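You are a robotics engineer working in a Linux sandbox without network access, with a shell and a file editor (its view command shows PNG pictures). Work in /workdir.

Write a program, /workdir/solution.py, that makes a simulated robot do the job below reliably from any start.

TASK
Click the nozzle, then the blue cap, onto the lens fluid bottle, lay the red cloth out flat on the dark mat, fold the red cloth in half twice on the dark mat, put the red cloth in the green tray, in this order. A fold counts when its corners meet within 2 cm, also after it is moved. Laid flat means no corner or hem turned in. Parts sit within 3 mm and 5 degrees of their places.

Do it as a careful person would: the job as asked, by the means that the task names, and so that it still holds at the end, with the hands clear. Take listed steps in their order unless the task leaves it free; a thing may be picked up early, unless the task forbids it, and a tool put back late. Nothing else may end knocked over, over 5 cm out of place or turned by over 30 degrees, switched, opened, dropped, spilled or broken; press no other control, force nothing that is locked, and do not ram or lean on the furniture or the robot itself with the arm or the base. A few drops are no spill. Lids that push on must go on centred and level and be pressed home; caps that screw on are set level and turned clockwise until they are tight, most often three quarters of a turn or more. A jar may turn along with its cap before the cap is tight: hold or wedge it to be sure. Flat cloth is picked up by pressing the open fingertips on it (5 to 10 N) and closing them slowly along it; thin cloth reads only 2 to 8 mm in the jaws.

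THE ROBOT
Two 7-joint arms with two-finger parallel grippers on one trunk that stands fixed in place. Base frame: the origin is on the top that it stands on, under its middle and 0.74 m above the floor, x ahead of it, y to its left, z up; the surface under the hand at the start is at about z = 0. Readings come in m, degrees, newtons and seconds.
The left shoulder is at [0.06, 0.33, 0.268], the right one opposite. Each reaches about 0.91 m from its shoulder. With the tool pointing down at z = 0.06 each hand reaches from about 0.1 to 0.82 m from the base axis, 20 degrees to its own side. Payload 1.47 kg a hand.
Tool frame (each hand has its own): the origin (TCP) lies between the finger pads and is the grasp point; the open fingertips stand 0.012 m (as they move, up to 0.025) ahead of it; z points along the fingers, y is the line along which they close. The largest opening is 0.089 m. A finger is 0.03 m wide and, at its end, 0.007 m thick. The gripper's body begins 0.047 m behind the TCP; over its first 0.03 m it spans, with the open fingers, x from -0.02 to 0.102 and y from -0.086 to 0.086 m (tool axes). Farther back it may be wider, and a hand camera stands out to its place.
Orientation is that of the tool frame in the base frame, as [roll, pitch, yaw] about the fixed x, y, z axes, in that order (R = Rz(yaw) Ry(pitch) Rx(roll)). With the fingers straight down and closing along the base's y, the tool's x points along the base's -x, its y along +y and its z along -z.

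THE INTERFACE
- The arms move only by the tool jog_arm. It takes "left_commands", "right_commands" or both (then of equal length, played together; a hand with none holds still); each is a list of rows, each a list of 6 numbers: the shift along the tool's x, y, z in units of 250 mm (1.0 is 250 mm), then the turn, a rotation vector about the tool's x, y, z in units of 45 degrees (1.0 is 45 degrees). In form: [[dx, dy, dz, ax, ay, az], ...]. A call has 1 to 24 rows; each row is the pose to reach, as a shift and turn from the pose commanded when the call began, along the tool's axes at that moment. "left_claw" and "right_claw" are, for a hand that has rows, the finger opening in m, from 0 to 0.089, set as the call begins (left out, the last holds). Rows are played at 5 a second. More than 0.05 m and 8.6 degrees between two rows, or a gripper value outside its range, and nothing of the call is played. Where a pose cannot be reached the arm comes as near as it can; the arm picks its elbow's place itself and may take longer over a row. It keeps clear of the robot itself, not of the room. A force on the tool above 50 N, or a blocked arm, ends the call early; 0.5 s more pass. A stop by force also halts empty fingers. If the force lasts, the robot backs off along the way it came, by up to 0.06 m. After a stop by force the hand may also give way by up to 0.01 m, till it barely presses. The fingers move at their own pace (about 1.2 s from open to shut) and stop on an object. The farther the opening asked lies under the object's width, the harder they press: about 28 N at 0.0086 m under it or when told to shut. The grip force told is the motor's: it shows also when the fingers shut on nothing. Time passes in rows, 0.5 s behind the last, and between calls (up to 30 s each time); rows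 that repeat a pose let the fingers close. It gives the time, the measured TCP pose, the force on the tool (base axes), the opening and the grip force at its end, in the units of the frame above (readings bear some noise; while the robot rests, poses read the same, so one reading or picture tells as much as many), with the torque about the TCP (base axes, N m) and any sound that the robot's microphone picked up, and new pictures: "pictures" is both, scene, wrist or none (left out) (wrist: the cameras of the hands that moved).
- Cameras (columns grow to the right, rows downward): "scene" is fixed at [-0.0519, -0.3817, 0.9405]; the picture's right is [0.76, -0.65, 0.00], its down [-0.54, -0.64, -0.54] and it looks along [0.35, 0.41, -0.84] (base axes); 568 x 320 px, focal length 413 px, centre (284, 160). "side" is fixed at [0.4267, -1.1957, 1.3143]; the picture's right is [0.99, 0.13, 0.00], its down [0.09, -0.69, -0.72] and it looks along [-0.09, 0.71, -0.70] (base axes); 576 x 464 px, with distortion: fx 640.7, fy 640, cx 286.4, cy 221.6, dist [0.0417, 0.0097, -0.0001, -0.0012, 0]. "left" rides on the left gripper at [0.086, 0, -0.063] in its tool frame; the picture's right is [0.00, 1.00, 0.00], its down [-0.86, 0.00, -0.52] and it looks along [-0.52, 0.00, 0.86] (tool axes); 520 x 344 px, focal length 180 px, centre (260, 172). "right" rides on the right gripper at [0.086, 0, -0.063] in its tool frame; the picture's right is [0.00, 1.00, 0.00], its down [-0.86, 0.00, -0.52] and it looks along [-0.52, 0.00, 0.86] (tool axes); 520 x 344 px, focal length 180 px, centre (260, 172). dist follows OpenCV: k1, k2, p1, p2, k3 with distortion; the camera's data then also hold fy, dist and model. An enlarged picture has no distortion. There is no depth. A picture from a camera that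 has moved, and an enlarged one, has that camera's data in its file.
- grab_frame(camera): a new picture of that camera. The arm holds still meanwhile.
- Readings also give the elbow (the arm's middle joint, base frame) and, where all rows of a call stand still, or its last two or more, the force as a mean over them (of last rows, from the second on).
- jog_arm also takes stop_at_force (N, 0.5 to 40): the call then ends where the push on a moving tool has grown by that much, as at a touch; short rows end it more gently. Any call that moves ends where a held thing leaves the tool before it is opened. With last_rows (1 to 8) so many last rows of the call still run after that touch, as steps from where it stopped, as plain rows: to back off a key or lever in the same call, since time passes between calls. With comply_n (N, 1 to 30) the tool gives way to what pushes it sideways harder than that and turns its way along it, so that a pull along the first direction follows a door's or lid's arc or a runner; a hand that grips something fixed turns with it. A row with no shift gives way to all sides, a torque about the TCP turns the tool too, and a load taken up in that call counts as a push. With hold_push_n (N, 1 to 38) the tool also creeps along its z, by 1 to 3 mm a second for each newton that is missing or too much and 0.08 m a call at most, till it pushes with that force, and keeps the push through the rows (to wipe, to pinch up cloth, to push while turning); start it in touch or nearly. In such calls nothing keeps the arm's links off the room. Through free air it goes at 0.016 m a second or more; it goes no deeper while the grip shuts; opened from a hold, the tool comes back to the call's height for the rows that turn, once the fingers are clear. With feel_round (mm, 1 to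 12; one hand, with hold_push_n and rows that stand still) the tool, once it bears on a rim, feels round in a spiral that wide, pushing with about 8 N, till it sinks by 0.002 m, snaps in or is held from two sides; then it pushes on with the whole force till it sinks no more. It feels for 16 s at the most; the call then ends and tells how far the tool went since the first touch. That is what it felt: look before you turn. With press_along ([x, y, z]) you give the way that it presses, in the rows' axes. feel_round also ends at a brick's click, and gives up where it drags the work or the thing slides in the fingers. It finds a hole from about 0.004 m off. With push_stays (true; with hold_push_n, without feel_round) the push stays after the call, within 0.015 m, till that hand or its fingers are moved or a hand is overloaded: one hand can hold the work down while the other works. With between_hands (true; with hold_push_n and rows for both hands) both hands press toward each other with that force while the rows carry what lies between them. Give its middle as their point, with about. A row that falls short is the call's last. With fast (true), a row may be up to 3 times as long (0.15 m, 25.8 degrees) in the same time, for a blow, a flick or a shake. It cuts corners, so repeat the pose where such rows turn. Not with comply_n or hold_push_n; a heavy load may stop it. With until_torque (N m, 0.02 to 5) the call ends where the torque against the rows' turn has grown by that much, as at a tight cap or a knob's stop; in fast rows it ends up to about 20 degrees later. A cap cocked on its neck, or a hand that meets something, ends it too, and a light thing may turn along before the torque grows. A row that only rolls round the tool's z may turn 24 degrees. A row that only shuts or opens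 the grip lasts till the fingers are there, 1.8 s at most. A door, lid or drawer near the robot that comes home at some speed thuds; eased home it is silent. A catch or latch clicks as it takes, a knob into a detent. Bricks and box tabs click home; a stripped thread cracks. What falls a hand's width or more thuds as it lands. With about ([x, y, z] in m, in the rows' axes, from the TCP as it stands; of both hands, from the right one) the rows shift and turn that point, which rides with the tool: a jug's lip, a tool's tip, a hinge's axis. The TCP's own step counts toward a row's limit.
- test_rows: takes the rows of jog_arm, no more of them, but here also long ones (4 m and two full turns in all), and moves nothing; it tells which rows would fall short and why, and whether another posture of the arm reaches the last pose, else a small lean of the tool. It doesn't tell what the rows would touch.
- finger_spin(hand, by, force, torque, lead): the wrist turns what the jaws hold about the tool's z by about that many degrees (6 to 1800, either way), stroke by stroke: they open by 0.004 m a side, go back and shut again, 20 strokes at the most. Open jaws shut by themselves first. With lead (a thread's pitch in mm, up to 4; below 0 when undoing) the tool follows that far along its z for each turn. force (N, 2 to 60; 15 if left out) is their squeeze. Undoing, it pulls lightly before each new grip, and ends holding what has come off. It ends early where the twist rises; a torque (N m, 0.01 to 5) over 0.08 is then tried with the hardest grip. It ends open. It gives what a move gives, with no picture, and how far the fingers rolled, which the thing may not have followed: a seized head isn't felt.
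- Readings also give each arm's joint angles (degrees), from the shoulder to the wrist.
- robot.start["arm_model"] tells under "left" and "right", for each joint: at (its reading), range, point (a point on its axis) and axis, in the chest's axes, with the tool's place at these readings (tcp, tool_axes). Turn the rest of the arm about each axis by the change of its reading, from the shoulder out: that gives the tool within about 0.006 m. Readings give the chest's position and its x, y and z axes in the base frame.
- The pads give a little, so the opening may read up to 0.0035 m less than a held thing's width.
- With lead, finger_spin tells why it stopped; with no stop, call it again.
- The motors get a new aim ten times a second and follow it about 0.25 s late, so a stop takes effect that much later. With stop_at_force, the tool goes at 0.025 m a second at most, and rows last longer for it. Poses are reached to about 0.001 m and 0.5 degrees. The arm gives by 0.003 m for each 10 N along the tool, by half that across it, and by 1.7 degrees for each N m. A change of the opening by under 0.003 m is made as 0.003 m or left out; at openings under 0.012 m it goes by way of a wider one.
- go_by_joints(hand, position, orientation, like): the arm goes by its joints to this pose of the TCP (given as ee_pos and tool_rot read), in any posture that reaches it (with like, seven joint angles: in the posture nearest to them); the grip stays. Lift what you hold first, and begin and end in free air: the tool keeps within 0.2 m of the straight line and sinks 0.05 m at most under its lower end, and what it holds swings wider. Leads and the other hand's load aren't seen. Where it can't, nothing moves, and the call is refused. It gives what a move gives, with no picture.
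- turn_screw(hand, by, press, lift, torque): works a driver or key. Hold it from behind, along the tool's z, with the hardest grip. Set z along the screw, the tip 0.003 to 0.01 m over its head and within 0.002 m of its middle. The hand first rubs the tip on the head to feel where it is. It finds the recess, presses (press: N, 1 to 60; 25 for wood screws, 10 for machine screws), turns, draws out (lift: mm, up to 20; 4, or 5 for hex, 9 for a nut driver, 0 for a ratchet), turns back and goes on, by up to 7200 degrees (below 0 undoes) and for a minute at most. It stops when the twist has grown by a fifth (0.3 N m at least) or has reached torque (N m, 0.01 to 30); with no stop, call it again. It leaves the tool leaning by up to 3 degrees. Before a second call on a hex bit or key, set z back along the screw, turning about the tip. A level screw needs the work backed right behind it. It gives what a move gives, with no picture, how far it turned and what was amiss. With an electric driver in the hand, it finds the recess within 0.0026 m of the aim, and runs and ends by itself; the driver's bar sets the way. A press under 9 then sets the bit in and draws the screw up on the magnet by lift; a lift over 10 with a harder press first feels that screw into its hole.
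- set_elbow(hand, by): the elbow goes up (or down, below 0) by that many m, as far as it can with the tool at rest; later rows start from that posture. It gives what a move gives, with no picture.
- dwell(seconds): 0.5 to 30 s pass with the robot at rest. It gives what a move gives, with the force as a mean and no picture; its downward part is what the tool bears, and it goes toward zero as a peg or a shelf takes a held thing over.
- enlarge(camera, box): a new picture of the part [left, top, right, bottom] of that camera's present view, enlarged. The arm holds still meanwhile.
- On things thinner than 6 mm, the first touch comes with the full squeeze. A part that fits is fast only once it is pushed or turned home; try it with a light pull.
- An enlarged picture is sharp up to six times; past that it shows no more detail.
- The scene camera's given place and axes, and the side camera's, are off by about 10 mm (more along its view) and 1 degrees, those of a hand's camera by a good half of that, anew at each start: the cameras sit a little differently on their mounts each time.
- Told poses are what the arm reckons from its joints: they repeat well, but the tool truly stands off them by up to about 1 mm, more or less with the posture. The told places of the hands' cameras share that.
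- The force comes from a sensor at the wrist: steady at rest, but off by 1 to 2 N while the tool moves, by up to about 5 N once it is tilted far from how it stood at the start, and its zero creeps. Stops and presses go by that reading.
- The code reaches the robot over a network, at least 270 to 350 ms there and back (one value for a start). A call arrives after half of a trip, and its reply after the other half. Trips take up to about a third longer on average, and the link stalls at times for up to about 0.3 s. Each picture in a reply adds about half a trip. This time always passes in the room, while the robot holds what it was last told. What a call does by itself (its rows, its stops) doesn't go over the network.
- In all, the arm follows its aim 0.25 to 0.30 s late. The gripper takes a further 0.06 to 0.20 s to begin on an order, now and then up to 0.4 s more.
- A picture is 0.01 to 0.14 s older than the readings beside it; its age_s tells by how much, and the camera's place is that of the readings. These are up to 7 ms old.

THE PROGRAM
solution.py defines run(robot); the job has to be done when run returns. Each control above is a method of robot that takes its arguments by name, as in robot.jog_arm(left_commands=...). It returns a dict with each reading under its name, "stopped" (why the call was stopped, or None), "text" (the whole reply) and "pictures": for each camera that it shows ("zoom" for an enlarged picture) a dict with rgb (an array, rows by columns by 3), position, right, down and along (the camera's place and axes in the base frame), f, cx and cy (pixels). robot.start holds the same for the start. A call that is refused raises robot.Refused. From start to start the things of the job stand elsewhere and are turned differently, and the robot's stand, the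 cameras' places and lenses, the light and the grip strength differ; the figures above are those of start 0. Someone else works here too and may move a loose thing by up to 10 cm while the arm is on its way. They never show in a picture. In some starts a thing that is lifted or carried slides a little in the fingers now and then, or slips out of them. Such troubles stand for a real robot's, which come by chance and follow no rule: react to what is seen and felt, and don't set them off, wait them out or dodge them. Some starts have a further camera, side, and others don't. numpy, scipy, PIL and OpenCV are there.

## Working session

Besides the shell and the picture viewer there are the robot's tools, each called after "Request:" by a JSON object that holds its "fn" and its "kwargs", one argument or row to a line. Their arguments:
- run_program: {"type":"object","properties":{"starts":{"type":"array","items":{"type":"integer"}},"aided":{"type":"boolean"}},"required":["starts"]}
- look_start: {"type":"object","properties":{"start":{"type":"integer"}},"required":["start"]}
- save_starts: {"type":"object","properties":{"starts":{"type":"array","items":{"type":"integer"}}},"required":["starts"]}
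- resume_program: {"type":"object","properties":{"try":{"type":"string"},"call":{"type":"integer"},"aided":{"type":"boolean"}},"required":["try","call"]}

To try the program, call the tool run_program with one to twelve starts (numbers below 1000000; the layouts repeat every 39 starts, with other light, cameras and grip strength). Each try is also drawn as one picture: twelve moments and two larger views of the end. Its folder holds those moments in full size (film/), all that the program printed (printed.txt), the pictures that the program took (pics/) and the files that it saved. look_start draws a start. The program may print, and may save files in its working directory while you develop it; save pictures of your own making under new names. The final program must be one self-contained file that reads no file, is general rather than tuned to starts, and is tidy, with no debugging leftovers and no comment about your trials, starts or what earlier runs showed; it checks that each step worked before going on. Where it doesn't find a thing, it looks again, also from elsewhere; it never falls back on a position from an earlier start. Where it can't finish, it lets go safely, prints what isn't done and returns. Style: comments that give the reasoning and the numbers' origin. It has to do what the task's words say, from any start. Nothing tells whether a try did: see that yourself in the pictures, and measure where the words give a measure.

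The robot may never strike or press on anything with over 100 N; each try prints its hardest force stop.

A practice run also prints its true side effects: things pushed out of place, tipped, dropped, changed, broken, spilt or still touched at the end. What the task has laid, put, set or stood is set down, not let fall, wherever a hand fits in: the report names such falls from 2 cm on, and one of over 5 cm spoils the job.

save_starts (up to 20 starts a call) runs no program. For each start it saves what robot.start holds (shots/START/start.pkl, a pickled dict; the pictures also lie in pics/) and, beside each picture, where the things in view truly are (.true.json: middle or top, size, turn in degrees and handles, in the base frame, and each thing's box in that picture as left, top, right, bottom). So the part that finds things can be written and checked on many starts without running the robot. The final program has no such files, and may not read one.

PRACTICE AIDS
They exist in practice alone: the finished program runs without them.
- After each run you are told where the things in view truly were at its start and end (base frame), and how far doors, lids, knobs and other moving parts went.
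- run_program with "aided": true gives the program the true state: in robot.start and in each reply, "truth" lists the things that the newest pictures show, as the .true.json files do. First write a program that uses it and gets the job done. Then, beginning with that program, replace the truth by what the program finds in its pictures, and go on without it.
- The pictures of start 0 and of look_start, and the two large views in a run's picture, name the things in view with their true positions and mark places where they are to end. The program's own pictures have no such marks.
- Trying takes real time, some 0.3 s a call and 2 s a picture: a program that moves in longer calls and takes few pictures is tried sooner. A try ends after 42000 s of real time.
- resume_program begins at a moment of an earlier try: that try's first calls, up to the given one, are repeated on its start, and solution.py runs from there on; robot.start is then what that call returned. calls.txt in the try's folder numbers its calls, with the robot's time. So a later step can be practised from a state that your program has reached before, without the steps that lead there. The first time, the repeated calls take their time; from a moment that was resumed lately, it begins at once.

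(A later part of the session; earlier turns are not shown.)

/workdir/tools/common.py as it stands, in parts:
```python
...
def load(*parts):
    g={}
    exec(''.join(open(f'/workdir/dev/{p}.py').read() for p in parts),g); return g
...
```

```bash
cd /workdir && cat dev/devtools.py dev/aid.py dev/aid2.py dev/aid3.py tools/dry.py; diff dev/flatten.py dev/flatten_v5.py
```

```text
# ---------------------------------------------------------------- dev only
import time, json, pickle, traceback
np.set_printoptions(precision=4, suppress=True, linewidth=200)
_LOG=open('log.txt','w'); _T0=time.time()
def LOG(*a): print(*a,file=_LOG,flush=True)
def extra(r):
    return ' / '.join(l for l in r['text'].split('\n') if not l.startswith(('time','left_','right_','chest')) and 'joints allow' not in l)
class Spy:
    """wraps robot: logs each call, keeps truth"""
    def __init__(s,robot):
        s._r=robot; s.start=robot.start; s.Refused=robot.Refused; s.truth={}; s.n=0; s._t(robot.start)
    def _t(s,r):
        for t in r.get('truth') or []: s.truth[t['name']]=t
    def __getattr__(s,name):
        f=getattr(s._r,name)
        def g(**kw):
            r=f(**kw); s._t(r); s.n+=1
            if name in ('jog_arm','go_by_joints','dwell','set_elbow'):
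                hs=[h for h in HANDS if h+'_commands' in kw or kw.get('hand')==h] or HANDS
                o={k:v for k,v in kw.items() if not k.endswith('commands') and k not in ('like','orientation','position')}
                LOG(f"  #{s.n} {name} t{r['time']} real{time.time()-_T0:.0f}",o,*[f"| {h[0]} n{len(kw.get(h+'_commands',[]))} {r[h+'_ee_pos']} F{r[h+'_contact_force']} w{r[h+'_grip_width']} g{r[h+'_grasp_force']} J{[round(j) for j in r[h+'_joint angles']]}" for h in hs],extra(r)[:260])
            return r
        return g
def truecloth(a,tag=''):
    a.note(a.robot.grab_frame(camera='scene')) if 'red cloth' not in a.robot.truth or tag!='nopic' else None
    t=a.robot.truth['red cloth']; LOG(tag,'CLOTH',t['own_corners'],'open',t['lies_open'],'top',t['top_z']); return np.array(t['own_corners'])
def project(pic,P):
    d=np.asarray(P,float)-pic['position']; z=d@pic['along']
    return np.stack([pic['cx']+pic['f']*(d@pic['right'])/z, pic['cy']+pic['f']*(d@pic['down'])/z],-1)
def snap(a,cam,P=None,zoom=1,name=None):
    pic=a.note(a.robot.grab_frame(camera=cam))['pictures'][cam]
    if P is not None:
        u,v=project(pic,P); H,W=pic['rgb'].shape[:2]; w,h=W/zoom,H/zoom
        l=np.clip(u-w/2,0,W-w); t=np.clip(v-h/2,0,H-h)
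        pic=a.robot.enlarge(camera=cam,box=[int(l),int(t),int(l+w),int(t+h)])['pictures']['zoom']
    if name: cv2.imwrite(f'v_{name}.png',pic['rgb'][:,:,::-1])
    return pic
def variant(robot):
    return int(abs(robot.start['right_ee_pos'][0]*1e4+robot.start['left_ee_pos'][1]*1e4))

class Var:
    def __init__(s): s.rng=np.random.default_rng(0); s.now={}
    def pick(s,name,opts):
        v=opts[int(s.rng.integers(len(opts)))]; s.now[name]=v; LOG('PICK',name,v); return v
V=Var(); DATA=[]; COUNT=[0]
def spread_of(C): return max(dist(a,b) for a in C for b in C)
def truth(w,tag,shot=False):
    b=w.bench; pic=b.note(b.robot.grab_frame(camera='scene'))['pictures']['scene']; t=b.robot.truth['red cloth']; C=np.array(t['own_corners'])
    if shot:
        u,v=project(pic,(C.mean(0)+b.aim['right'].p)/2); l=np.clip(u-130,0,568-260); tp=np.clip(v-73,0,320-146)
        z=b.robot.enlarge(camera='scene',box=[int(l),int(tp),int(l+260),int(tp+146)])['pictures']['zoom']; cv2.imwrite(f's_{COUNT[0]:02d}_{tag}.jpg',z['rgb'][:,:,::-1])
    LOG('TRUTH',tag,C.tolist(),'open',t['lies_open'],'top',t['top_z'],'d',[round(dist(C[i],C[j])*1000) for i,j in ((0,1),(1,2),(2,3),(3,0),(0,2),(1,3))]); return C
def keep(w,hand,tag):
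    b=w.bench; pic=b.picture(hand); DATA.append(dict(tag=tag,n=COUNT[0],pic=pic.data,mount=b.mounts[hand],truth=b.robot.truth['red cloth'],hand=hand,aim={h:(p.p,p.yaw,p.lean) for h,p in b.aim.items()}))
def label(w,sh,pic,hand,tag):
    b=w.bench; t=b.robot.truth['red cloth']; C=np.array(t['own_corners']); COUNT[0]+=1
    for tip in sh.tips:
        d=np.linalg.norm(C[:,:2]-tip.xy,axis=1); tip.k=int(np.argmin(d)) if d.min()<0.011 else None; tip.high=tip.k is not None and C[tip.k,2]>0.004
    LOG('LOOK',COUNT[0],tag,'call',b.robot.n,'t',b.reading['time'],'area %.3f'%(sh.area/SIDE**2),'open',t['lies_open'],'top',t['top_z'],'sides',(sh.sides*1000).round(),'miss',(sh.missing*1000).round(),'d',[round(dist(C[i],C[j])*1000) for i,j in ((0,1),(1,2),(2,3),(3,0),(0,2),(1,3))],[(tp.k,round(tp.angle)) for tp in sh.tips],'box',(Rectangle.around(sh.line).size*1000).round(),'tray',b.robot.truth['green tray']['centre'][:2])
    DATA.append(dict(tag=tag,n=COUNT[0],pic=pic.data,mount=b.mounts[hand],truth=t,mid=sh.middle)); pickle.dump(DATA,open('data.pkl','wb'))
    im=np.ascontiguousarray(np.clip(sh.plan.rgb,0,255).astype(np.uint8)[::-1,:,::-1]); w=V; w.im=im; w.plan=sh.plan; w.name=f'v_{COUNT[0]:02d}{tag}.jpg'; sh.C=C
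    for q in C: x,y=sh.plan.cell(q[:2]).astype(int); cv2.circle(im,(x,len(im)-1-y),3,(0,255,255),-1)
    cv2.putText(im,'%.2f'%t['lies_open'],(420,40),0,1.1,(255,255,255),2); cv2.imwrite(w.name,im)
def mark(w,pts,note=''):
    w=V
    for p in pts: x,y=w.plan.cell(p).astype(int); cv2.circle(w.im,(x,len(w.im)-1-y),8,(255,255,0),2)
    cv2.putText(w.im,note,(10,505),0,1.1,(255,255,255),2); cv2.imwrite(w.name,w.im)
def setup(robot,assemble=True):
    b=Bench(Spy(robot)); V.rng=np.random.default_rng(variant(robot)); b.survey(); r=b.room; T=b.robot.truth
    pickle.dump((b.mounts,r.mat.middle,r.mat.yaw,r.mat.size),open('calib.pkl','wb'))
    if assemble:
        a=Assembler(b)
        for part in (NOZZLE,CAP): a.fit(part); check(a,'DONE')
        LOG('STAGE assembled',b.reading['time'])
    else: r.things['bottle']=np.array(T['lens fluid bottle']['centre'][:2])
    r.things['cloth']=r.mat.middle+(-0.1,-0.45); return b
ORDER=[None]
def true_now(w):
    b=w.bench; b.note(b.robot.grab_frame(camera='scene')); return b.robot.truth['red cloth']
def sort_corners(w,sh,poses):
    u=heading(bearing(poses)); e=-left_of(u); C=sh.C[:,:2]-midpoint(poses)
    if np.ptp(C@u)>0.2: ORDER[0]=sorted(range(4),key=lambda k:(C[k]@u<0,C[k]@e<0)); ORDER[1:]=[1]   # frontL backL frontR backR
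    else:
        bottom=(ORDER[0][0],ORDER[0][2]); ORDER[0]=sorted(range(4),key=lambda k:(C[k]@e<0,(k not in bottom)==(C[k]@e>0))); ORDER[1:]=[2]  # outer front, inner front, ...
    LOG('OFF before',ORDER[1],'e',(C[ORDER[0]]@e*1000).round().astype(int).tolist(),'u',(C[ORDER[0]]@u*1000).round().astype(int).tolist())
def offsets(w,tag,way):
    t=true_now(w); C=np.array(t['own_corners'])[ORDER[0]]; b=w.bench; P=C[:,:2]-(b.aim['right'].xy if tag[0]=='c' else np.zeros(2) if tag in ('t0','t1') else midpoint(b.aim))
    sp=spread_of(C) if ORDER[1]==2 else max(dist(C[0],C[1]),dist(C[2],C[3]))
    LOG('OFF',tag,ORDER[1],'e',(P@way*1000).round().astype(int).tolist(),'u',(P@left_of(way)*1000).round().astype(int).tolist(),'z',(C[:,2]*1000).round().astype(int).tolist(),'top',t['top_z'],'spread',round(sp*1000))

NAMES={'bottle':'lens fluid bottle','nozzle':'white dropper nozzle','blue cap':'blue dropper cap'}
def tr(b,name):
    t=b.robot.truth.get(name); return t and (t['centre'],t['yaw'],t['tilt'])
SEEN=[]; DROPS={}
def saw(w,part,tag,close,sight):
    b=w.bench; t=b.robot.truth.get(NAMES[part.name]); n=len(SEEN); foot,share,axis=sight.foot,sight.share,sight.axis
    c=foot+axis*(0.037 if part.name=='bottle' else part.height/2)
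    e=(c-t['centre'])*1000 if t else np.zeros(3); R=b.measured('right').R
    LOG('SAW',n,part.name,tag,'z%.2f'%close.position[2],'share %.2f %.2f'%(share,sight.score),'err',e.round(1),'axis',round(np.degrees(np.arccos(axis[2]))),round(azimuth(axis)),'true',t and t['tilt'])
    SEEN.append(dict(part=part.name,tag=tag,pic=close.data,mount=b.mounts['right'],truth=t,foot=foot,axis=axis,pose=(b.measured('right').p,R)))
    im=np.ascontiguousarray(close.rgb[:,:,::-1])
    for p in part.silhouette(close,foot,axis)[0][::3]: cv2.circle(im,tuple(np.rint(p).astype(int).tolist()),1,(0,0,255),-1)
    cv2.imwrite(f'a_{n:03d}{tag}{share:.2f}.jpg',im)
def check(w,tag):
    b=w.bench; T=b.robot.truth
    if not T: LOG('CHECK',tag,'snaps',b.snaps); return
    b.note(b.robot.grab_frame(camera='right'))
    B=np.array(T[NAMES['bottle']]['centre'])*(1,1,0)
    LOG('CHECK',tag,'snaps',b.snaps,'B',B[:2],T[NAMES['bottle']]['tilt'],*[(((T[NAMES[n]]['centre']-B)*1000).round().tolist(),T[NAMES[n]]['tilt']) for n in ('nozzle','blue cap') if NAMES[n] in T])
def drop(w,part):
    """test only: let the part fall on the way"""
    if not DROPS.get(part.name): return
    DROPS[part.name]-=1; b=w.bench; rs=np.random.RandomState(variant(b.robot)+DROPS[part.name]+len(part.name)); a=b.aim['right']
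    B=b.room.things['bottle']; xy=B+unit(np.array([.27,.03])-B)*.1
    b.move({'right':within_reach('right',a.but(xy=xy,z=.14,lean=heading(a.yaw)*rs.uniform(25,50)))}); b.stay(['right'],claw=.045); LOG('DROPPED')
def peek(w,tag,hand='right'):
    if ORDER[1]!=2: return
    b=w.bench; pic=b.picture(hand); pose=b.measured(hand)
    box=pose.p+np.array(list(itertools.product((0.015,),(-0.055,0.055),(-0.012,0.075))))@pose.R.T
    z=b.close_up(hand,pic,box,0); PEEK[0]+=1; cv2.imwrite(f'p_{PEEK[0]:03d}_{tag}.jpg',z.rgb[:,:,::-1])
    DATA.append(dict(tag='peek_'+tag,n=PEEK[0],pic=z.data,mount=b.mounts[hand],truth=b.robot.truth['red cloth'],pose=(pose.p,pose.R)))
PEEK=[0]
import sys,json,glob,time,os,pickle,collections
os.chdir('/tmp'); g={}; exec(open('/workdir/solution.py').read(),g); globals().update(g)
out=[]; g['LOG']=lambda *a:out.append(' '.join(map(str,a)))
for n in ('mark','offsets','sort_corners','keep','peek'): g[n]=lambda *a,**k:None
g['DEEP']=0.04
class Dry(Bench):
    def __init__(s,start):
        T={}
        for f in glob.glob(f'/workdir/shots/{start%39}/pics/*.true.json'):
            for t in json.load(open(f))['things']: T[t['name']]=t
        r=s.room=Room(); r.mat=Rectangle(T['dark mat']['top'][:2],0,(0.45,0.5)); r.tray=Rectangle(T['green tray']['centre'][:2],T['green tray']['yaw'],(0.222,0.222)); r.things=dict(bottle=np.array(T['lens fluid bottle']['centre'][:2]),cloth=0)
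        s.parking={'left':Pose((0.26,max(0.48,r.mat.middle[1]+0.36)),0.28,10),'right':Pose((0.33,-0.27),0.30,0)}; s.aim=dict(s.parking); s.worst=1; s.reading=collections.defaultdict(float)
    def play(s,paths,claw=None,**o):
        for i in range(0,len(next(iter(paths.values()))),2):
            m=s.room.margin({**s.aim,**{h:p[i] for h,p in paths.items()}})
            if m<s.worst: s.worst=m; s.at={h:(p[i].p.round(2),round(p[i].yaw)) for h,p in paths.items()}
        for h,p in paths.items(): s.aim[h]=p[-1]
        return True
    def go(s,h,p): s.aim[h]=p; return True
    def can_go(s,g): return True
    def touch(s,h,p,t=0): s.aim[h]=p
    def opening(s,h): return 0.003
if __name__=='__main__':
  for f in sorted(glob.glob('/workdir/runs/%s*/data.pkl'%sys.argv[1])):
    st=int(f.split('start')[1].split('/')[0]); row=[]
    for d in pickle.load(open(f,'rb')):
        if 'mid' not in d: continue
        b=Dry(st); sh=find_cloth(Picture(d['pic'],d['mount']),b.room.mat,d['mid'],0.26); C=np.array(d['truth']['own_corners'])
        for t in sh.tips: q=np.linalg.norm(C[:,:2]-t.xy,axis=1); t.k=int(np.argmin(q)) if q.min()<0.011 else None
        b=Dry(st); fl=Flattener(b); fo=Folder(b); out.clear(); V.now['stand']=True; t0=time.time()
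        if d['tag']=='strip': r=('F2' if fo.fold_again(sh,heading(35)) is not None else 'noF2')
        elif d['tag']=='packet': r=('T'+[l for l in out if l.startswith('CARRY')][0][10:] if fo.to_tray(sh,heading(-60)) is not None else 'noT')
        elif d['tag']=='flat':
            it=iter([sh]); fl.view=lambda tag:next(it)
            try: fl.lay_flat(); r='F1' if fo.fold_once(sh) is not None else 'noF1'
            except StopIteration:
                p=[l for l in out if l.startswith(('PAIR','SWEEP','SLIDE'))]; r=('sw'+'x'*(len(p)-1) if p[-1].startswith('SW') else 'SLIDE' if p[-1].startswith('SL') else 'p'+''.join(x[0] for x in p[-1].split()[1:3])+('o' if 'True' in p[-1] else '')) if p else 'fetch'
        else: continue
        if len(row)>15 and r[0] in 'ps': continue
        row.append('%.2f:%s%s%s'%(d['truth']['lies_open'],r,'{%d}'%(time.time()-t0) if time.time()-t0>4 else '','(%d)'%(b.worst*1000) if b.worst<-0.005 else ''))
        if b.worst<-0.008 and len(sys.argv)>2: print('    ',row[-1],b.at)
    print(st,*row)
55c55
<         self.swept, self.pulls, self.slides, self.turned = [], 0, 0, False
---
>         self.swept, self.pulls = [], 0
67c67
<         self.swept, self.pulls, self.slides, self.turned = [], 0, 0, False
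---
>         self.swept, self.pulls = [], 0
80,84c80
<         # Turned over, the cloth has the strip that was held lying on its top, and is that much shorter.
<         area, side = (0.66, 0.18) if self.turned else (0.8, 0.22)
<         lies_open = shape.area > area * SIDE ** 2 and shape.sides.min() > side and shape.missing.max() < 0.05
<         if lies_open and not on_mat and self.slide(shape, self.place - shape.middle):
<             return True
---
>         lies_open = shape.area > 0.8 * SIDE ** 2 and shape.sides.min() > 0.22 and shape.missing.max() < 0.03
88c84
<             if self.sweep_worst(shape, faults):
---
>             if self.sweep_worst(shape, faults, self.swept):
90,91c86,87
<             # Creases shorten a lane a little, but a turned hem costs 5 % of the area and a turned corner 10 mm.
<             if max(faults)[0] < (0.02 if shape.area > 0.995 * SIDE ** 2 and shape.missing.max() < 0.009 else 0.012):
---
>             # A corner that was once turned in keeps a slight curl, which shortens its lane.
>             if max(faults)[0] < 0.014:
97c93
<         turn_over = on_mat and lies_open and len(self.swept) > 0 and (stuck or shape.missing.max() < 0.025)
---
>         turn_over = on_mat and lies_open and (stuck or shape.area > 0.97 * SIDE ** 2)
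99,100c95
<         self.swept, self.pulls, self.slides, self.turned = [], 0, 0, turn_over
<         self.last_held, self.last_area = [], 0.0 if turn_over else shape.area
---
>         self.swept, self.pulls, self.last_held, self.last_area = [], 0, [], 0.0 if turn_over else shape.area
108,131d102
<     def slide(self, shape, by):
<         """Drag the open cloth along the mat, pressing on its leading corner. False if that can't be done."""
<         self.slides += 1
<         corner = max(shape.corners, key=lambda corner: corner @ by)
<         xy, options = corner + unit(shape.middle - corner) * 0.045, []
<         for hand, turn in itertools.product(HANDS, range(0, 360, 45)):
<             poses = [by_fingertips(hand, place, arm_azimuth(hand, xy) + turn) for place in (xy, xy + by)]
<             room = min(self.grip_room({hand: pose}) for pose in poses)
<             room = min(room, self.room.margin({**self.bench.parking, **above({hand: poses[0]})}))
<             options.append((min(room, 0.015) - strain({hand: poses[0]}), room, hand, *poses))
<         _, room, hand, first, last = max(options, key=lambda option: option[0])
<         LOG("SLIDE room %.3f" % room, hand, xy, by)  #DEV
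<         if room < 0 or self.slides > 3:
<             return False
<         mark(self, [xy, xy + by], "slide")  #DEV
<         self.hover({hand: first})
<         self.set_on({hand: first}, 0.012)
<         self.bench.stay([hand], 2, hold_push_n=4)
<         self.bench.shift([hand], by, speed=0.05, rest=1, hold_push_n=4)
<         self.withdraw([hand])
<         self.room.things["cloth"] = shape.middle + by
<         self.swept = [(xy + by, way, shortfall) for xy, way, shortfall in self.swept]
<         return True
< 
247,251c218
<         """Steps that draw the hanging cloth down; the last is where the hands end after letting go.
< 
<         It hangs 0.25 m long, and drawing it 0.025 m farther than that pulls it straight. The hands
<         land moving backward, so that the tab beyond the jaws is spread out instead of tucked under.
<         """
---
>         """The cloth hangs 0.245 m long; drawing it 0.04 m farther than that pulls it straight."""
253c220
<                 for run, z in ((0.01, 0.29), (0.225, 0.08), (0.285, 0.056), (0.262, 0.03), (0.313, 0.03))]
---
>                 for run, z in ((0.02, 0.31), (0.245, 0.07), (0.29, 0.045), (0.285, 0.03))]
286,291c253,256
<         # The arms cut corners, so they rest before they turn back.
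<         self.carry(lay[:3], speed=0.15, rest=1)
<         self.carry(lay[3:4], speed=0.06)
<         self.last_held = [pose.xy for pose in lay[-1].values()]
<         self.unpinch(HANDS, (way, 0), opening=0.036, drag=0.035)
<         self.room.things["cloth"] = midpoint(lay[-1]) - (way * 0.13, 0)
---
>         self.carry(lay, speed=0.15)
>         self.last_held = [bench.aim[hand].xy for hand in HANDS]
>         self.unpinch(HANDS, (way, 0))
>         self.room.things["cloth"] = midpoint(lay[-1]) - (way * 0.11, 0)
298,300c263,265
<     def sweep_worst(self, shape, faults):
<         """Sweep along the lane that falls shortest, unless that has proved of no use. True if anything was done."""
<         options, swept = [], self.swept
---
>     def sweep_worst(self, shape, faults, swept):
>         """Sweep along the lane that falls shortest, unless that has proved of no use. True if it swept."""
>         options = []
312,315c277
<         if not options or len(swept) >= 8:
<             return False
<         options.sort(key=lambda option: -option[0])
<         for rank, (_, shortfall, start, end) in enumerate(options):
---
>         for _, shortfall, start, end in sorted(options, key=lambda option: -option[0]):
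318c280
<             if self.sweep(start + way * 0.045, end - way * (min(shortfall, 0.09) + 0.035), start + way * (SIDE + 0.012), shape.middle):
---
>             if len(swept) < 5 and self.sweep(start + way * 0.045, end - way * (shortfall + 0.035), start + way * (SIDE + 0.012)):
321,323d282
<             # Where the hands have no room for the worst fault, the cloth is moved.
<             if rank == 0 and shortfall > 0.012 and self.slide(shape, 0.04 * unit(self.place + (0, 0.03) - end)):
<                 return True
326c285
<     def sweep(self, pin, start, end, middle):
---
>     def sweep(self, pin, start, end):
329,332c288
<         inward = left_of(way) * np.sign(left_of(way) @ (middle - pin))
<         for hand, (inset, back) in itertools.product(HANDS, ((0.0, 0), (0.0, 14), (0.03, 14))):
<             # The hand that holds may lean back toward its shoulder, out of the other arm's way.
<             held = heading(arm_azimuth(OTHER[hand], pin)) * back
---
>         for hand in HANDS:
335c291
<                          OTHER[hand]: by_fingertips(OTHER[hand], pin + inward * inset, azimuth(way) + 90 * turn, held)}
---
>                          OTHER[hand]: by_fingertips(OTHER[hand], pin, azimuth(way) + 90 * turn)}
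338c294
<                 options.append((min(room, 0.015) - strain(poses) - inset / 3 - (room < 0), room, hand, poses, last))
---
>                 options.append((min(room, 0.015) - strain(poses), room, hand, poses, last))
361c317
<             if self.sweep(a + way * 0.04, b - way * 0.04, b + way * (np.ptp(diagonals) / 2 + 0.006 - 0.04), shape.middle):
---
>             if self.sweep(a + way * 0.04, b - way * 0.04, b + way * (np.ptp(diagonals) / 2 + 0.006 - 0.04)):
```

```bash
cd /workdir && for s in 26 21 19; do echo == $s; grep -E "^(OFF|LANES|STAGE|TRIAL)" runs/047_start$s/log.txt | tail -22 | cut -c1-170; done
```

```text
== 26
OFF drawn 2 e [82, 86, -172, -171] u [-96, -91, -74, -73] z [1, 1, 2, 1] top 0.016 spread 259
TRIAL seq off [0.0, 0.0024]
OFF before 2 e [178, 175, -97, -96] u [-74, -71, -72, -72]
OFF drawn 2 e [175, 171, -85, -87] u [-62, -59, -74, -73] z [1, 2, 2, 1] top 0.031 spread 262
TRIAL seq off [0.0017, 0.0024]
STAGE fold1
LANES along [135, 146, 147, 147, 146] across(from open) [280, 282, 278, 272, 266] area 0.480
OFF before 2 e [140, 138, -138, -141] u [-63, -60, -67, -64]
OFF drawn 2 e [132, 129, -128, -129] u [-60, -58, -68, -65] z [1, 2, 1, 1] top 0.037 spread 261
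TRIAL seq light [0.0024, 0.0048]
OFF tent 2 e [102, 100, -103, -104] u [-69, -66, -71, -68] z [1, 2, 1, 1] top 0.075 spread 206
OFF hung 2 e [0, 19, -9, -8] u [-68, -67, -68, -68] z [35, 42, 38, 35] top 0.182 spread 28
OFF laid 2 e [-147, -132, -148, -151] u [-67, -74, -66, -66] z [1, 1, 3, 2] top 0.031 spread 20
OFF released 2 e [-140, -125, -142, -143] u [-67, -74, -66, -66] z [1, 1, 3, 2] top 0.021 spread 20
STAGE packet spread 20
LANES along [151, 152, 150, 151, 150] across(from open) [146, 149, 147, 146, 143] area 0.266
OFF c0 2 e [-436, -420, -438, -439] u [165, 158, 166, 166] z [1, 1, 3, 2] top 0.021 spread 20
OFF c1 2 e [-131, -115, -130, -133] u [-68, -76, -68, -67] z [1, 1, 3, 2] top 0.036 spread 20
OFF c2 2 e [-148, -146, -146, -148] u [-53, -55, -55, -53] z [5, 5, 7, 7] top 0.036 spread 4
OFF c3 2 e [-168, -166, -166, -168] u [-53, -55, -55, -53] z [5, 5, 7, 7] top 0.026 spread 4
STAGE tray spread 4
LANES along [151, 151, 150, 150, 148] across(from open) [147, 149, 149, 149, 147] area 0.267
== 21
OFF laid 1 e [-143, -147, -136, -134] u [142, 143, -149, -152] z [1, 3, 1, 3] top 0.02 spread 4
OFF released 1 e [-136, -140, -129, -127] u [142, 143, -149, -152] z [1, 3, 1, 3] top 0.013 spread 4
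OFF before 2 e [57, 60, -235, -234] u [-72, -70, -70, -67]
OFF drawn 2 e [41, 43, -220, -219] u [-77, -75, -62, -59] z [1, 1, 2, 1] top 0.032 spread 264
TRIAL seq off [0.0036, 0.0036]
STAGE fold1
LANES along [143, 145, 147, 147, 148] across(from open) [289, 292, 289, 287, 287] area 0.506
OFF before 2 e [142, 145, -143, -142] u [-73, -71, -68, -65]
OFF drawn 2 e [131, 132, -130, -130] u [-64, -62, -67, -65] z [1, 3, 2, 1] top 0.033 spread 262
TRIAL seq off [0.004, 0.0048]
OFF tent 2 e [102, 103, -101, -103] u [-74, -72, -73, -72] z [1, 3, 3, 1] top 0.074 spread 206
OFF hung 2 e [-6, 2, -37, -18] u [-70, -68, -67, -68] z [34, 35, 43, 35] top 0.18 spread 39
OFF laid 2 e [-147, -139, -147, -149] u [-71, -72, -70, -71] z [1, 1, 3, 2] top 0.025 spread 10
OFF released 2 e [-141, -132, -141, -142] u [-71, -72, -69, -71] z [1, 1, 3, 2] top 0.015 spread 10
STAGE packet spread 10
LANES along [147, 152, 152, 150, 151] across(from open) [147, 149, 148, 148, 145] area 0.267
OFF c0 2 e [-429, -420, -429, -430] u [167, 165, 168, 166] z [1, 1, 3, 2] top 0.015 spread 10
OFF c1 2 e [-131, -124, -132, -133] u [-70, -72, -69, -69] z [1, 1, 3, 2] top 0.035 spread 9
OFF c2 2 e [-147, -143, -145, -147] u [-43, -46, -42, -43] z [6, 5, 9, 7] top 0.039 spread 6
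OFF c3 2 e [-165, -161, -163, -165] u [-40, -42, -39, -40] z [6, 5, 8, 7] top 0.027 spread 5
STAGE tray spread 5
LANES along [150, 153, 153, 151, 150] across(from open) [148, 149, 148, 149, 147] area 0.271
== 19
TRIAL sim light [0.004, 0.0048]
OFF before 2 e [93, 94, -182, -184] u [-72, -72, -76, -74]
OFF drawn 2 e [85, 80, -172, -173] u [-76, -77, -77, -76] z [1, 12, 6, 2] top 0.019 spread 258
TRIAL sim off [0.0032, 0.0019]
OFF before 2 e [179, 177, -98, -99] u [-69, -70, -73, -71]
OFF drawn 2 e [170, 168, -88, -90] u [-63, -64, -72, -69] z [1, 12, 6, 1] top 0.036 spread 260
TRIAL seq light [0.0024, 0.0019]
STAGE fold1
LANES along [145, 148, 147, 148, 146] across(from open) [279, 278, 274, 266, 263] area 0.478
OFF before 2 e [135, 135, -138, -143] u [-67, -68, -70, -67]
OFF drawn 2 e [127, 125, -130, -133] u [-71, -71, -74, -72] z [1, 12, 6, 1] top 0.02 spread 260
TRIAL sim off [0.0032, 0.0036]
OFF tent 2 e [101, 99, -97, -100] u [-75, -75, -80, -78] z [1, 11, 6, 1] top 0.076 spread 202
OFF hung 2 e [9, 18, -17, -11] u [-66, -67, -70, -65] z [33, 37, 37, 31] top 0.183 spread 35
OFF laid 2 e [-148, -137, -146, -151] u [-71, -76, -72, -71] z [1, 1, 10, 6] top 0.029 spread 16
OFF released 2 e [-140, -130, -138, -143] u [-72, -77, -73, -71] z [1, 1, 10, 6] top 0.015 spread 15
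STAGE packet spread 15
LANES along [152, 149, 150, 150, 146] across(from open) [147, 149, 150, 149, 145] area 0.267
OFF c0 2 e [-455, -445, -453, -458] u [171, 167, 170, 172] z [1, 1, 10, 6] top 0.015 spread 15
STAGE packet spread 14
LANES along [155, 154, 151, 151, 146] across(from open) [148, 149, 149, 150, 146] area 0.270
OFF c0 2 e [-446, -436, -441, -448] u [165, 159, 163, 165] z [1, 1, 10, 6] top 0.01 spread 14
```

```bash
cd /workdir && grep -h "claw': 0.0055" runs/04[45]_start*/log.txt | grep -oE "\| r n[0-9]+ \[[^]]*\] F\[[^]]*\] w[0-9.]+ g[-0-9.]+" | awk '{print $(NF-1),$NF}' | sort | uniq -c | sort -k2,2 -k3,3 | awk '{printf "%s:%s,%s  ",$1,$2,$3} END{print ""}' | fold -w 200 | head -30; echo; grep -B12 "TRIAL seq light \[0.0024, 0.0048" runs/047_start26/log.txt | cut -c1-250
```

```text
1:w0.0021,g11.4  1:w0.0023,g10.0  1:w0.003,g9.5  1:w0.0031,g0.8  1:w0.0031,g1.0  1:w0.0032,g2.7  1:w0.0034,g3.7  1:w0.0036,g0.7  1:w0.0036,g1.1  1:w0.0036,g1.2  1:w0.0036,g1.3  1:w0.0036,g1.8  1:w0.00
36,g15.4  1:w0.0036,g2.4  1:w0.0036,g3.0  1:w0.0038,g0.0  2:w0.0039,g0.0  1:w0.0039,g0.1  1:w0.0039,g1.7  1:w0.0039,g2.3  1:w0.0039,g3.6  2:w0.004,g0.0  2:w0.004,g0.1  1:w0.004,g0.7  1:w0.004,g1.7  1:
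w0.004,g1.8  1:w0.004,g2.1  1:w0.004,g2.2  1:w0.004,g2.6  3:w0.0041,g0.0  1:w0.0041,g0.1  1:w0.0041,g0.2  1:w0.0041,g1.5  1:w0.0041,g8.8  1:w0.0042,g2.2  2:w0.0043,g0.0  1:w0.0043,g0.1  1:w0.0043,g19.
0  1:w0.0043,g2.1  2:w0.0044,g0.0  5:w0.0044,g0.1  1:w0.0044,g0.3  1:w0.0044,g1.7  2:w0.0044,g1.8  1:w0.0044,g2.8  1:w0.0044,g3.0  2:w0.0044,g3.1  1:w0.0045,g0.0  1:w0.0045,g0.1  1:w0.0046,g0.0  2:w0.
0047,g0.0  1:w0.0047,g0.4  1:w0.0047,g0.6  1:w0.0047,g0.9  1:w0.0047,g4.4  1:w0.0047,g5.4  1:w0.0048,g0.2  1:w0.0048,g0.6  1:w0.0048,g0.8  1:w0.0048,g1.1  1:w0.0048,g1.8  2:w0.0048,g2.2  1:w0.0048,g2.
4  1:w0.0048,g3.1  1:w0.0048,g3.2  1:w0.0048,g5.4  1:w0.0049,g0.1  1:w0.0049,g0.2  1:w0.005,g0.0  1:w0.005,g0.1  1:w0.005,g0.2  1:w0.0051,g0.0  1:w0.0051,g0.1  1:w0.0051,g2.3  1:w0.0051,g3.1  1:w0.005
1,g3.4  2:w0.0052,g0.0  1:w0.0052,g0.1  1:w0.0052,g0.4  1:w0.0052,g1.4  1:w0.0052,g1.8  1:w0.0052,g1.9  1:w0.0052,g5.8  1:w0.0052,g7.5  1:w0.0052,g8.8  2:w0.0053,g0.0  3:w0.0053,g0.1  1:w0.0053,g1.0  
1:w0.0053,g1.1  1:w0.0053,g1.4  1:w0.0053,g2.0  1:w0.0053,g3.1  1:w0.0053,g3.4  1:w0.0055,g0.0  1:w0.0055,g0.1  1:w0.0055,g0.5  1:w0.0055,g0.9  1:w0.0055,g1.3  1:w0.0055,g1.7  1:w0.0055,g1.9  1:w0.005
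5,g4.1  4:w0.0056,g0.1  1:w0.0056,g1.5  1:w0.0056,g1.9  1:w0.0056,g2.0  1:w0.0056,g2.2  1:w0.0056,g3.5  1:w0.0056,g4.1  1:w0.0057,g0.0  3:w0.0057,g0.1  1:w0.0057,g2.1  1:w0.0059,g0.1  1:w0.0059,g1.3  
4:w0.006,g0.1  1:w0.006,g11.0  1:w0.006,g2.2  1:w0.006,g2.6  1:w0.006,g4.4  1:w0.006,g9.6  1:w0.0061,g0.0  1:w0.0061,g0.3  1:w0.0061,g4.4  1:w0.0063,g0.0  1:w0.0063,g3.8  1:w0.0064,g1.4  1:w0.0064,g2.
5  1:w0.0064,g2.9  1:w0.0064,g3.5  1:w0.0064,g4.5  1:w0.0065,g14.4  1:w0.0067,g2.7  1:w0.0071,g4.0  1:w0.0072,g3.9  1:w0.0072,g4.6  1:w0.0077,g13.6  1:w0.0088,g15.4  1:w0.0092,g16.5  1:w0.0099,g16.0  
1:w0.0101,g16.3  1:w0.0107,g15.4  1:w0.011,g10.1  1:w0.0112,g16.3  1:w0.0113,g27.6  1:w0.0115,g18.3  1:w0.0116,g15.8  

  #275 jog_arm t522.8 real1885 {'hold_push_n': 8, 'left_claw': 0.016} | l n2 [0.4657, 0.174, 0.0286] F[0.6, -0.2, 6.8] w0.0151 g0.4 J[23, 17, -4, 132, 14, 36, 45] 
  #276 jog_arm t524.5 real1893 {'hold_push_n': 2} | l n4 [0.4644, 0.1748, 0.0285] F[0.3, -0.4, 2.4] w0.0151 g0.2 J[23, 17, -4, 132, 14, 37, 45] 
  #277 jog_arm t526.6 real1905 {'hold_push_n': 2, 'left_claw': 0.0} | l n2 [0.4643, 0.175, 0.0281] F[0.0, -0.4, 2.5] w0.0024 g28.4 J[23, 17, -4, 132, 14, 37, 45] 
  #278 jog_arm t528.3 real1917 {'stop_at_force': 2.5} | l n3 [0.4639, 0.1754, 0.0473] F[-0.4, -0.3, -0.2] w0.0024 g26.9 J[23, 14, -4, 132, 12, 40, 46] 
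  #279 jog_arm t530.4 real1929 {'stop_at_force': 2} | l n8 [0.4701, 0.1791, 0.0473] F[-0.5, -0.4, -0.1] w0.0024 g27.8 J[22, 15, -5, 131, 12, 40, 45] stopped in row 6 (left hand): the force on the tool changed by as much as was asked; the commanded po
  #280 jog_arm t532.3 real1941 {'hold_push_n': 8, 'right_claw': 0.0295} | r n2 [0.3736, 0.1035, 0.027] F[-0.4, -1.6, 10.0] w0.0276 g1.9 J[40, 29, 15, 116, -14, 34, -154] 
  #281 jog_arm t534.1 real1952 {'hold_push_n': 8, 'right_claw': 0.016} | r n2 [0.3706, 0.101, 0.0272] F[0.5, -1.0, 9.0] w0.0149 g2.0 J[40, 29, 15, 116, -13, 35, -154] 
OFF drawn 2 e [132, 129, -128, -129] u [-60, -58, -68, -65] z [1, 2, 1, 1] top 0.037 spread 261
  #285 jog_arm t537.4 real1976 {'hold_push_n': 2} | r n4 [0.3695, 0.099, 0.0275] F[0.8, 0.7, 1.8] w0.0144 g0.2 J[39, 29, 15, 116, -13, 36, -154] 
  #288 jog_arm t544.6 real2028 {'hold_push_n': 2, 'right_claw': 0.0} | r n2 [0.369, 0.0991, 0.0271] F[0.4, -0.7, 1.9] w0.0048 g5.7 J[39, 29, 15, 116, -13, 35, -154] 
  #289 jog_arm t546.2 real2039 {} | l n3 [0.4661, 0.1743, 0.04] F[0.0, 0.3, -0.1] w0.0024 g28.0 J[23, 15, -4, 132, 12, 38, 46] | r n3 [0.3711, 0.101, 0.0386] F[-0.4, -1.1, -0.4] w0.0048 g6.0 J[39, 28, 16, 116, -13, 37, -154] 
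PINCH [('left', 0.0024, 28.0), ('right', 0.0048, 6.0)]
TRIAL seq light [0.0024, 0.0048]
```

```bash
cd /workdir && grep -h "^PINCH" runs/047_start*/log.txt | grep -c .; for s in runs/047_start*; do grep -B1 "^TRIAL" $s/log.txt | grep -v "^--" | paste - - | sed 's/PINCH//' | cut -c1-120; done | sort -k8 | head -70
```

```text
117
 [('left', 0.0024, 27.7), ('right', 0.0019, 11.0)]	TRIAL seq light [0.0024, 0.0019]
 [('left', 0.0024, 27.8), ('right', 0.0019, 28.4)]	TRIAL seq light [0.0024, 0.0019]
 [('left', 0.0024, 28.1), ('right', 0.0019, 28.1)]	TRIAL seq light [0.0024, 0.0019]
 [('left', 0.0024, 28.0), ('right', 0.0048, 6.0)]	TRIAL seq light [0.0024, 0.0048]
 [('left', 0.0024, 27.9), ('right', 0.006, 6.0)]	TRIAL seq light [0.0024, 0.006]
 [('left', 0.0029, 4.0), ('right', 0.0021, 27.4)]	TRIAL seq light [0.0029, 0.0021]
 [('left', 0.0036, 5.7), ('right', 0.0112, 26.8)]	TRIAL seq light [0.0036, 0.0112]
 [('left', 0.0048, 4.8), ('right', 0.0019, 27.5)]	TRIAL seq light [0.0048, 0.0019]
 [('left', 0.0, 0.0), ('right', 0.0024, 4.9)]	TRIAL seq off [0.0, 0.0024]
 [('left', 0.0017, 28.1), ('right', 0.0024, 4.2)]	TRIAL seq off [0.0017, 0.0024]
 [('left', 0.0023, 27.9), ('right', 0.0023, 4.6)]	TRIAL seq off [0.0023, 0.0023]
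 [('left', 0.0025, 8.1), ('right', 0.0022, 27.7)]	TRIAL seq off [0.0025, 0.0022]
 [('left', 0.0027, 12.4), ('right', 0.0023, 5.8)]	TRIAL seq off [0.0027, 0.0023]
 [('left', 0.0027, 7.2), ('right', 0.0103, 27.6)]	TRIAL seq off [0.0027, 0.0103]
 [('left', 0.0029, 5.6), ('right', 0.0036, 9.6)]	TRIAL seq off [0.0029, 0.0036]
 [('left', 0.0036, 5.3), ('right', 0.0023, 27.5)]	TRIAL seq off [0.0036, 0.0023]
 [('left', 0.0036, 4.3), ('right', 0.0036, 27.9)]	TRIAL seq off [0.0036, 0.0036]
 [('left', 0.0036, 4.3), ('right', 0.0036, 9.7)]	TRIAL seq off [0.0036, 0.0036]
 [('left', 0.004, 5.1), ('right', 0.0048, 7.8)]	TRIAL seq off [0.004, 0.0048]
 [('left', 0.0019, 8.1), ('right', 0.0036, 8.7)]	TRIAL sim light [0.0019, 0.0036]
 [('left', 0.002, 5.4), ('right', 0.0024, 6.9)]	TRIAL sim light [0.002, 0.0024]
 [('left', 0.0024, 28.0), ('right', 0.0024, 4.2)]	TRIAL sim light [0.0024, 0.0024]
 [('left', 0.0026, 27.8), ('right', 0.0019, 10.4)]	TRIAL sim light [0.0026, 0.0019]
 [('left', 0.0029, 10.8), ('right', 0.0019, 27.6)]	TRIAL sim light [0.0029, 0.0019]
 [('left', 0.003, 5.3), ('right', 0.003, 10.2)]	TRIAL sim light [0.003, 0.003]
 [('left', 0.0032, 8.2), ('right', 0.0022, 27.6)]	TRIAL sim light [0.0032, 0.0022]
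 [('left', 0.004, 6.1), ('right', 0.0048, 8.4)]	TRIAL sim light [0.004, 0.0048]
 [('left', 0.0025, 27.5), ('right', 0.0022, 27.4)]	TRIAL sim off [0.0025, 0.0022]
 [('left', 0.0026, 28.1), ('right', 0.0019, 27.2)]	TRIAL sim off [0.0026, 0.0019]
 [('left', 0.0027, 6.3), ('right', 0.0027, 10.2)]	TRIAL sim off [0.0027, 0.0027]
 [('left', 0.0029, 6.9), ('right', 0.0019, 27.5)]	TRIAL sim off [0.0029, 0.0019]
 [('left', 0.0029, 11.9), ('right', 0.0035, 8.0)]	TRIAL sim off [0.0029, 0.0035]
 [('left', 0.0029, 27.6), ('right', 0.0036, 28.3)]	TRIAL sim off [0.0029, 0.0036]
 [('left', 0.0031, 5.6), ('right', 0.0021, 27.7)]	TRIAL sim off [0.0031, 0.0021]
 [('left', 0.0032, 6.8), ('right', 0.0019, 27.8)]	TRIAL sim off [0.0032, 0.0019]
 [('left', 0.0032, 10.4), ('right', 0.0026, 4.1)]	TRIAL sim off [0.0032, 0.0026]
 [('left', 0.0032, 6.4), ('right', 0.0026, 27.7)]	TRIAL sim off [0.0032, 0.0026]
 [('left', 0.0032, 3.8), ('right', 0.0029, 28.5)]	TRIAL sim off [0.0032, 0.0029]
 [('left', 0.0032, 3.5), ('right', 0.0036, 28.2)]	TRIAL sim off [0.0032, 0.0036]
 [('left', 0.004, 3.6), ('right', 0.004, 16.9)]	TRIAL sim off [0.004, 0.004]
```

```bash
cd /workdir && cat tools/flatfeat.py; python3 tools/flatfeat.py '04[4567]' 2>&1 | cut -c1-150 | head -70; python3 - <<'E'
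import json,glob
S=set()
for s in range(39):
    for f in glob.glob(f'/workdir/shots/{s}/pics/*.true.json'):
        for t in json.load(open(f))['things']:
            if t['name']=='red cloth': k=t
    S.add(str({a:b for a,b in k.items() if a in('size','flat_size','full_size')}))
print(len(S),list(S)[:3],k)
E
```

```text
import sys; runs=sys.argv[1]; sys.argv=['x']; exec(open('/workdir/tools/dry.py').read().split("if __name__")[0])
R=[]
for f in sorted(glob.glob('/workdir/runs/%s*/data.pkl'%runs)):
  st=int(f.split('start')[1].split('/')[0]); b=Dry(st); fl=Flattener(b)
  for d in pickle.load(open(f,'rb')):
    if 'mid' not in d or d['tag']!='flat' or d['truth']['lies_open']<.935: continue
    sh=find_cloth(Picture(d['pic'],d['mount']),b.room.mat,d['mid'],0.26); C=np.array(d['truth']['own_corners'])
    D=[dist(C[i,:2],C[j,:2]) for i,j in ((0,1),(1,2),(2,3),(3,0),(0,2),(1,3))]
    # farthest outline point toward each corner
    P=np.array([sh.line[np.argmax(sh.line@unit(c-sh.middle))] for c in sh.corners])
    err=max(np.linalg.norm(C[:,:2]-p,axis=1).min() for p in P)
    sides=np.linalg.norm(P-np.roll(P,1,0),axis=1); dg=np.linalg.norm(P[:2]-P[2:],axis=1)
    quad=(sh.corners*1000).astype(np.float32); dev=np.array([cv2.pointPolygonTest(quad,tuple(map(float,p*1000)),True) for p in sh.line])
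    R.append((min(D[:4]),f[15:18],st,d['n'],d['truth']['lies_open'],min(D[4:]),abs(D[4]-D[5]),C[:,2].max(),err,sh.area/SIDE**2,max(fl.faults(sh))[0],sh.missing.max(),sides.min(),dg.min(),np.ptp(dg),-dev.min(),dev.max()))
print('tside run st n open tdiag tdd z | err area fault miss side diag dd out in')
for r in sorted(R,key=lambda r:r[5]): print('%.0f %s %d #%d %.2f %.0f %.0f %.0f | %.0f %.3f %.0f %.0f  %.0f %.0f %.0f  %.0f %.0f'%(r[0]*1e3,*r[1:5],*[x*1e3 for x in r[5:9]],r[9],*[x*1e3 for x in r[10:15]],*r[15:]))
tside run st n open tdiag tdd z | err area fault miss side diag dd out in
234 46_ 19 #5 0.94 330 78 1 | 47 0.975 55 35  239 368 36  4 25
237 45_ 2 #14 0.94 331 72 22 | 39 0.972 53 28  246 370 40  3 22
237 45_ 2 #13 0.94 334 73 19 | 42 0.981 62 30  245 371 45  5 24
248 46_ 19 #7 0.95 353 54 3 | 26 0.993 54 30  260 378 26  2 21
236 47_ 22 #10 0.94 371 29 1 | 22 0.973 32 8  256 391 8  5 11
267 45_ 18 #9 0.94 374 37 1 | 27 0.992 36 12  257 386 22  6 10
235 47_ 22 #9 0.94 375 27 1 | 20 0.984 37 11  253 393 7  6 9
244 45_ 4 #10 0.94 376 27 5 | 19 0.965 47 11  264 389 13  7 16
235 47_ 22 #13 0.94 377 22 1 | 15 0.979 38 14  248 392 6  4 12
261 45_ 18 #13 0.95 377 24 4 | 16 0.995 34 19  253 381 21  5 14
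246 46_ 28 #10 0.94 381 29 3 | 10 0.967 31 12  257 388 18  8 10
269 46_ 19 #8 0.95 382 28 1 | 15 1.003 22 16  263 390 18  3 11
264 44_ 10 #5 0.95 384 11 26 | 15 1.004 14 11  274 394 13  4 8
273 46_ 11 #4 0.94 384 32 1 | 4 0.961 34 9  271 382 29  9 7
272 44_ 10 #6 0.96 384 29 13 | 14 1.004 12 10  273 392 25  4 7
267 45_ 18 #10 0.95 385 24 1 | 14 0.999 27 11  267 390 18  8 6
253 46_ 21 #5 0.94 386 22 3 | 12 0.982 22 7  265 395 9  5 5
276 46_ 19 #9 0.96 387 25 1 | 13 1.006 12 12  271 395 14  6 8
258 46_ 19 #12 0.94 387 7 3 | 5 0.974 36 10  256 389 2  4 9
275 47_ 7 #7 0.95 388 21 9 | 13 0.996 10 13  278 396 15  9 11
276 47_ 7 #8 0.94 388 21 9 | 13 0.987 8 11  278 396 15  15 8
276 46_ 19 #10 0.96 389 21 1 | 13 1.009 10 9  273 397 11  5 7
276 45_ 14 #7 0.96 390 26 1 | 2 0.999 11 11  278 389 25  6 11
270 45_ 18 #14 0.95 390 16 4 | 12 1.011 24 15  262 392 14  5 11
262 46_ 19 #13 0.96 391 16 2 | 5 0.998 19 9  262 394 10  7 7
276 46_ 3 #4 0.95 391 24 4 | 4 0.985 31 12  275 389 21  16 8
263 45_ 4 #11 0.94 391 12 5 | 10 0.984 15 8  273 397 6  3 16
278 44_ 10 #7 0.98 392 23 12 | 14 1.028 6 11  277 400 19  4 8
267 46_ 19 #11 0.97 393 9 1 | 11 1.003 21 10  267 399 3  8 9
271 46_ 3 #5 0.95 394 14 5 | 4 0.987 31 13  271 392 14  11 10
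278 47_ 11 #7 0.95 395 20 1 | 5 0.972 7 7  278 390 21  7 6
260 46_ 25 #5 0.95 395 6 4 | 12 0.993 26 11  257 393 13  8 8
274 44_ 24 #4 0.94 395 18 5 | 3 0.984 13 4  274 393 17  3 4
270 45_ 7 #8 0.97 395 16 4 | 3 1.013 16 13  270 392 21  3 11
275 44_ 20 #4 0.95 396 18 1 | 4 0.990 16 7  271 393 16  5 5
279 45_ 11 #4 0.95 397 16 4 | 3 0.979 28 12  277 395 12  6 9
281 45_ 19 #5 0.94 397 14 7 | 5 0.975 19 11  279 395 14  8 9
278 44_ 1 #7 0.96 397 12 3 | 5 1.001 8 8  280 396 14  4 7
277 46_ 12 #9 0.95 397 7 9 | 3 0.997 15 9  276 399 3  6 7
278 45_ 11 #6 0.96 397 17 4 | 5 0.985 17 10  275 396 12  6 8
278 47_ 21 #11 0.96 398 12 8 | 3 0.997 8 8  278 394 14  6 6
284 46_ 11 #5 0.96 398 16 4 | 4 0.994 8 7  283 395 17  5 6
277 47_ 26 #4 0.95 398 14 1 | 3 0.990 14 7  273 395 13  3 5
275 47_ 21 #10 0.95 398 6 9 | 3 0.989 15 9  273 395 8  5 7
272 45_ 6 #9 0.94 398 4 8 | 4 0.995 18 4  270 403 1  4 3
282 46_ 26 #4 0.96 398 15 2 | 4 1.001 7 9  277 396 14  5 7
279 47_ 26 #5 0.95 398 12 1 | 3 0.991 10 9  277 396 11  6 7
279 44_ 9 #4 0.95 398 16 2 | 3 0.987 12 4  277 393 16  3 4
280 45_ 11 #5 0.96 398 16 4 | 5 0.985 20 11  275 395 12  6 9
285 44_ 9 #5 0.96 399 20 2 | 3 0.993 8 4  282 395 19  4 4
281 45_ 11 #8 0.95 399 16 4 | 5 0.992 11 9  278 398 11  5 8
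281 45_ 11 #3 0.95 399 12 4 | 4 0.980 11 8  278 397 8  6 7
276 47_ 11 #5 0.94 399 12 1 | 5 0.971 9 4  274 394 14  9 10
277 46_ 7 #3 0.94 399 3 6 | 4 0.993 13 7  275 398 6  3 5
279 45_ 21 #5 0.96 399 5 11 | 4 0.995 8 9  279 401 0  4 7
278 47_ 21 #13 0.96 399 10 10 | 4 1.000 6 7  281 396 14  7 6
279 47_ 3 #4 0.96 399 1 2 | 4 0.992 13 11  276 395 1  4 8
285 45_ 11 #7 0.94 400 14 5 | 4 0.990 13 9  280 398 10  4 7
284 47_ 3 #5 0.96 400 8 2 | 4 0.996 7 6  281 396 7  4 5
282 47_ 21 #12 0.95 400 9 11 | 4 0.998 9 6  278 396 11  5 5
273 46_ 12 #11 0.96 401 8 2 | 3 1.004 16 8  273 400 6  4 8
283 47_ 25 #9 0.96 401 4 9 | 4 1.001 6 6  283 402 1  4 4
270 46_ 21 #9 0.94 401 6 5 | 4 0.990 23 7  266 400 5  8 6
281 46_ 12 #14 0.97 401 10 4 | 2 1.007 19 11  278 399 9  4 10
277 46_ 25 #8 0.96 402 3 10 | 4 1.009 12 9  280 399 7  4 6
275 46_ 12 #13 0.96 402 6 4 | 3 1.003 14 8  273 400 5  6 7
285 45_ 22 #5 0.95 402 14 1 | 5 0.988 9 4  283 399 13  8 4
281 47_ 14 #15 0.95 402 13 1 | 3 0.999 8 5  279 399 13  7 5
281 47_ 21 #9 0.95 402 3 6 | 4 0.987 19 8  278 399 2  7 7
1 ['{}'] {'name': 'red cloth', 'centre': [0.303, -0.249, 0.016], 'corners': [[0.217, -0.185, 0.01], [0.283, -0.377, 0.001], [0.408, -0.309, 0.001], [0.282, -0.147, 0.008]], 'top_z': 0.052, 'own_corners': [[0.217, -0.185, 0.01], [0.269, -0.231, 0.001], [0.283, -0.377, 0.001], [0.428, -0.242, 0.001]], 'lies_open': 0.31, 'box': [14, 8, 130, 127]}
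```

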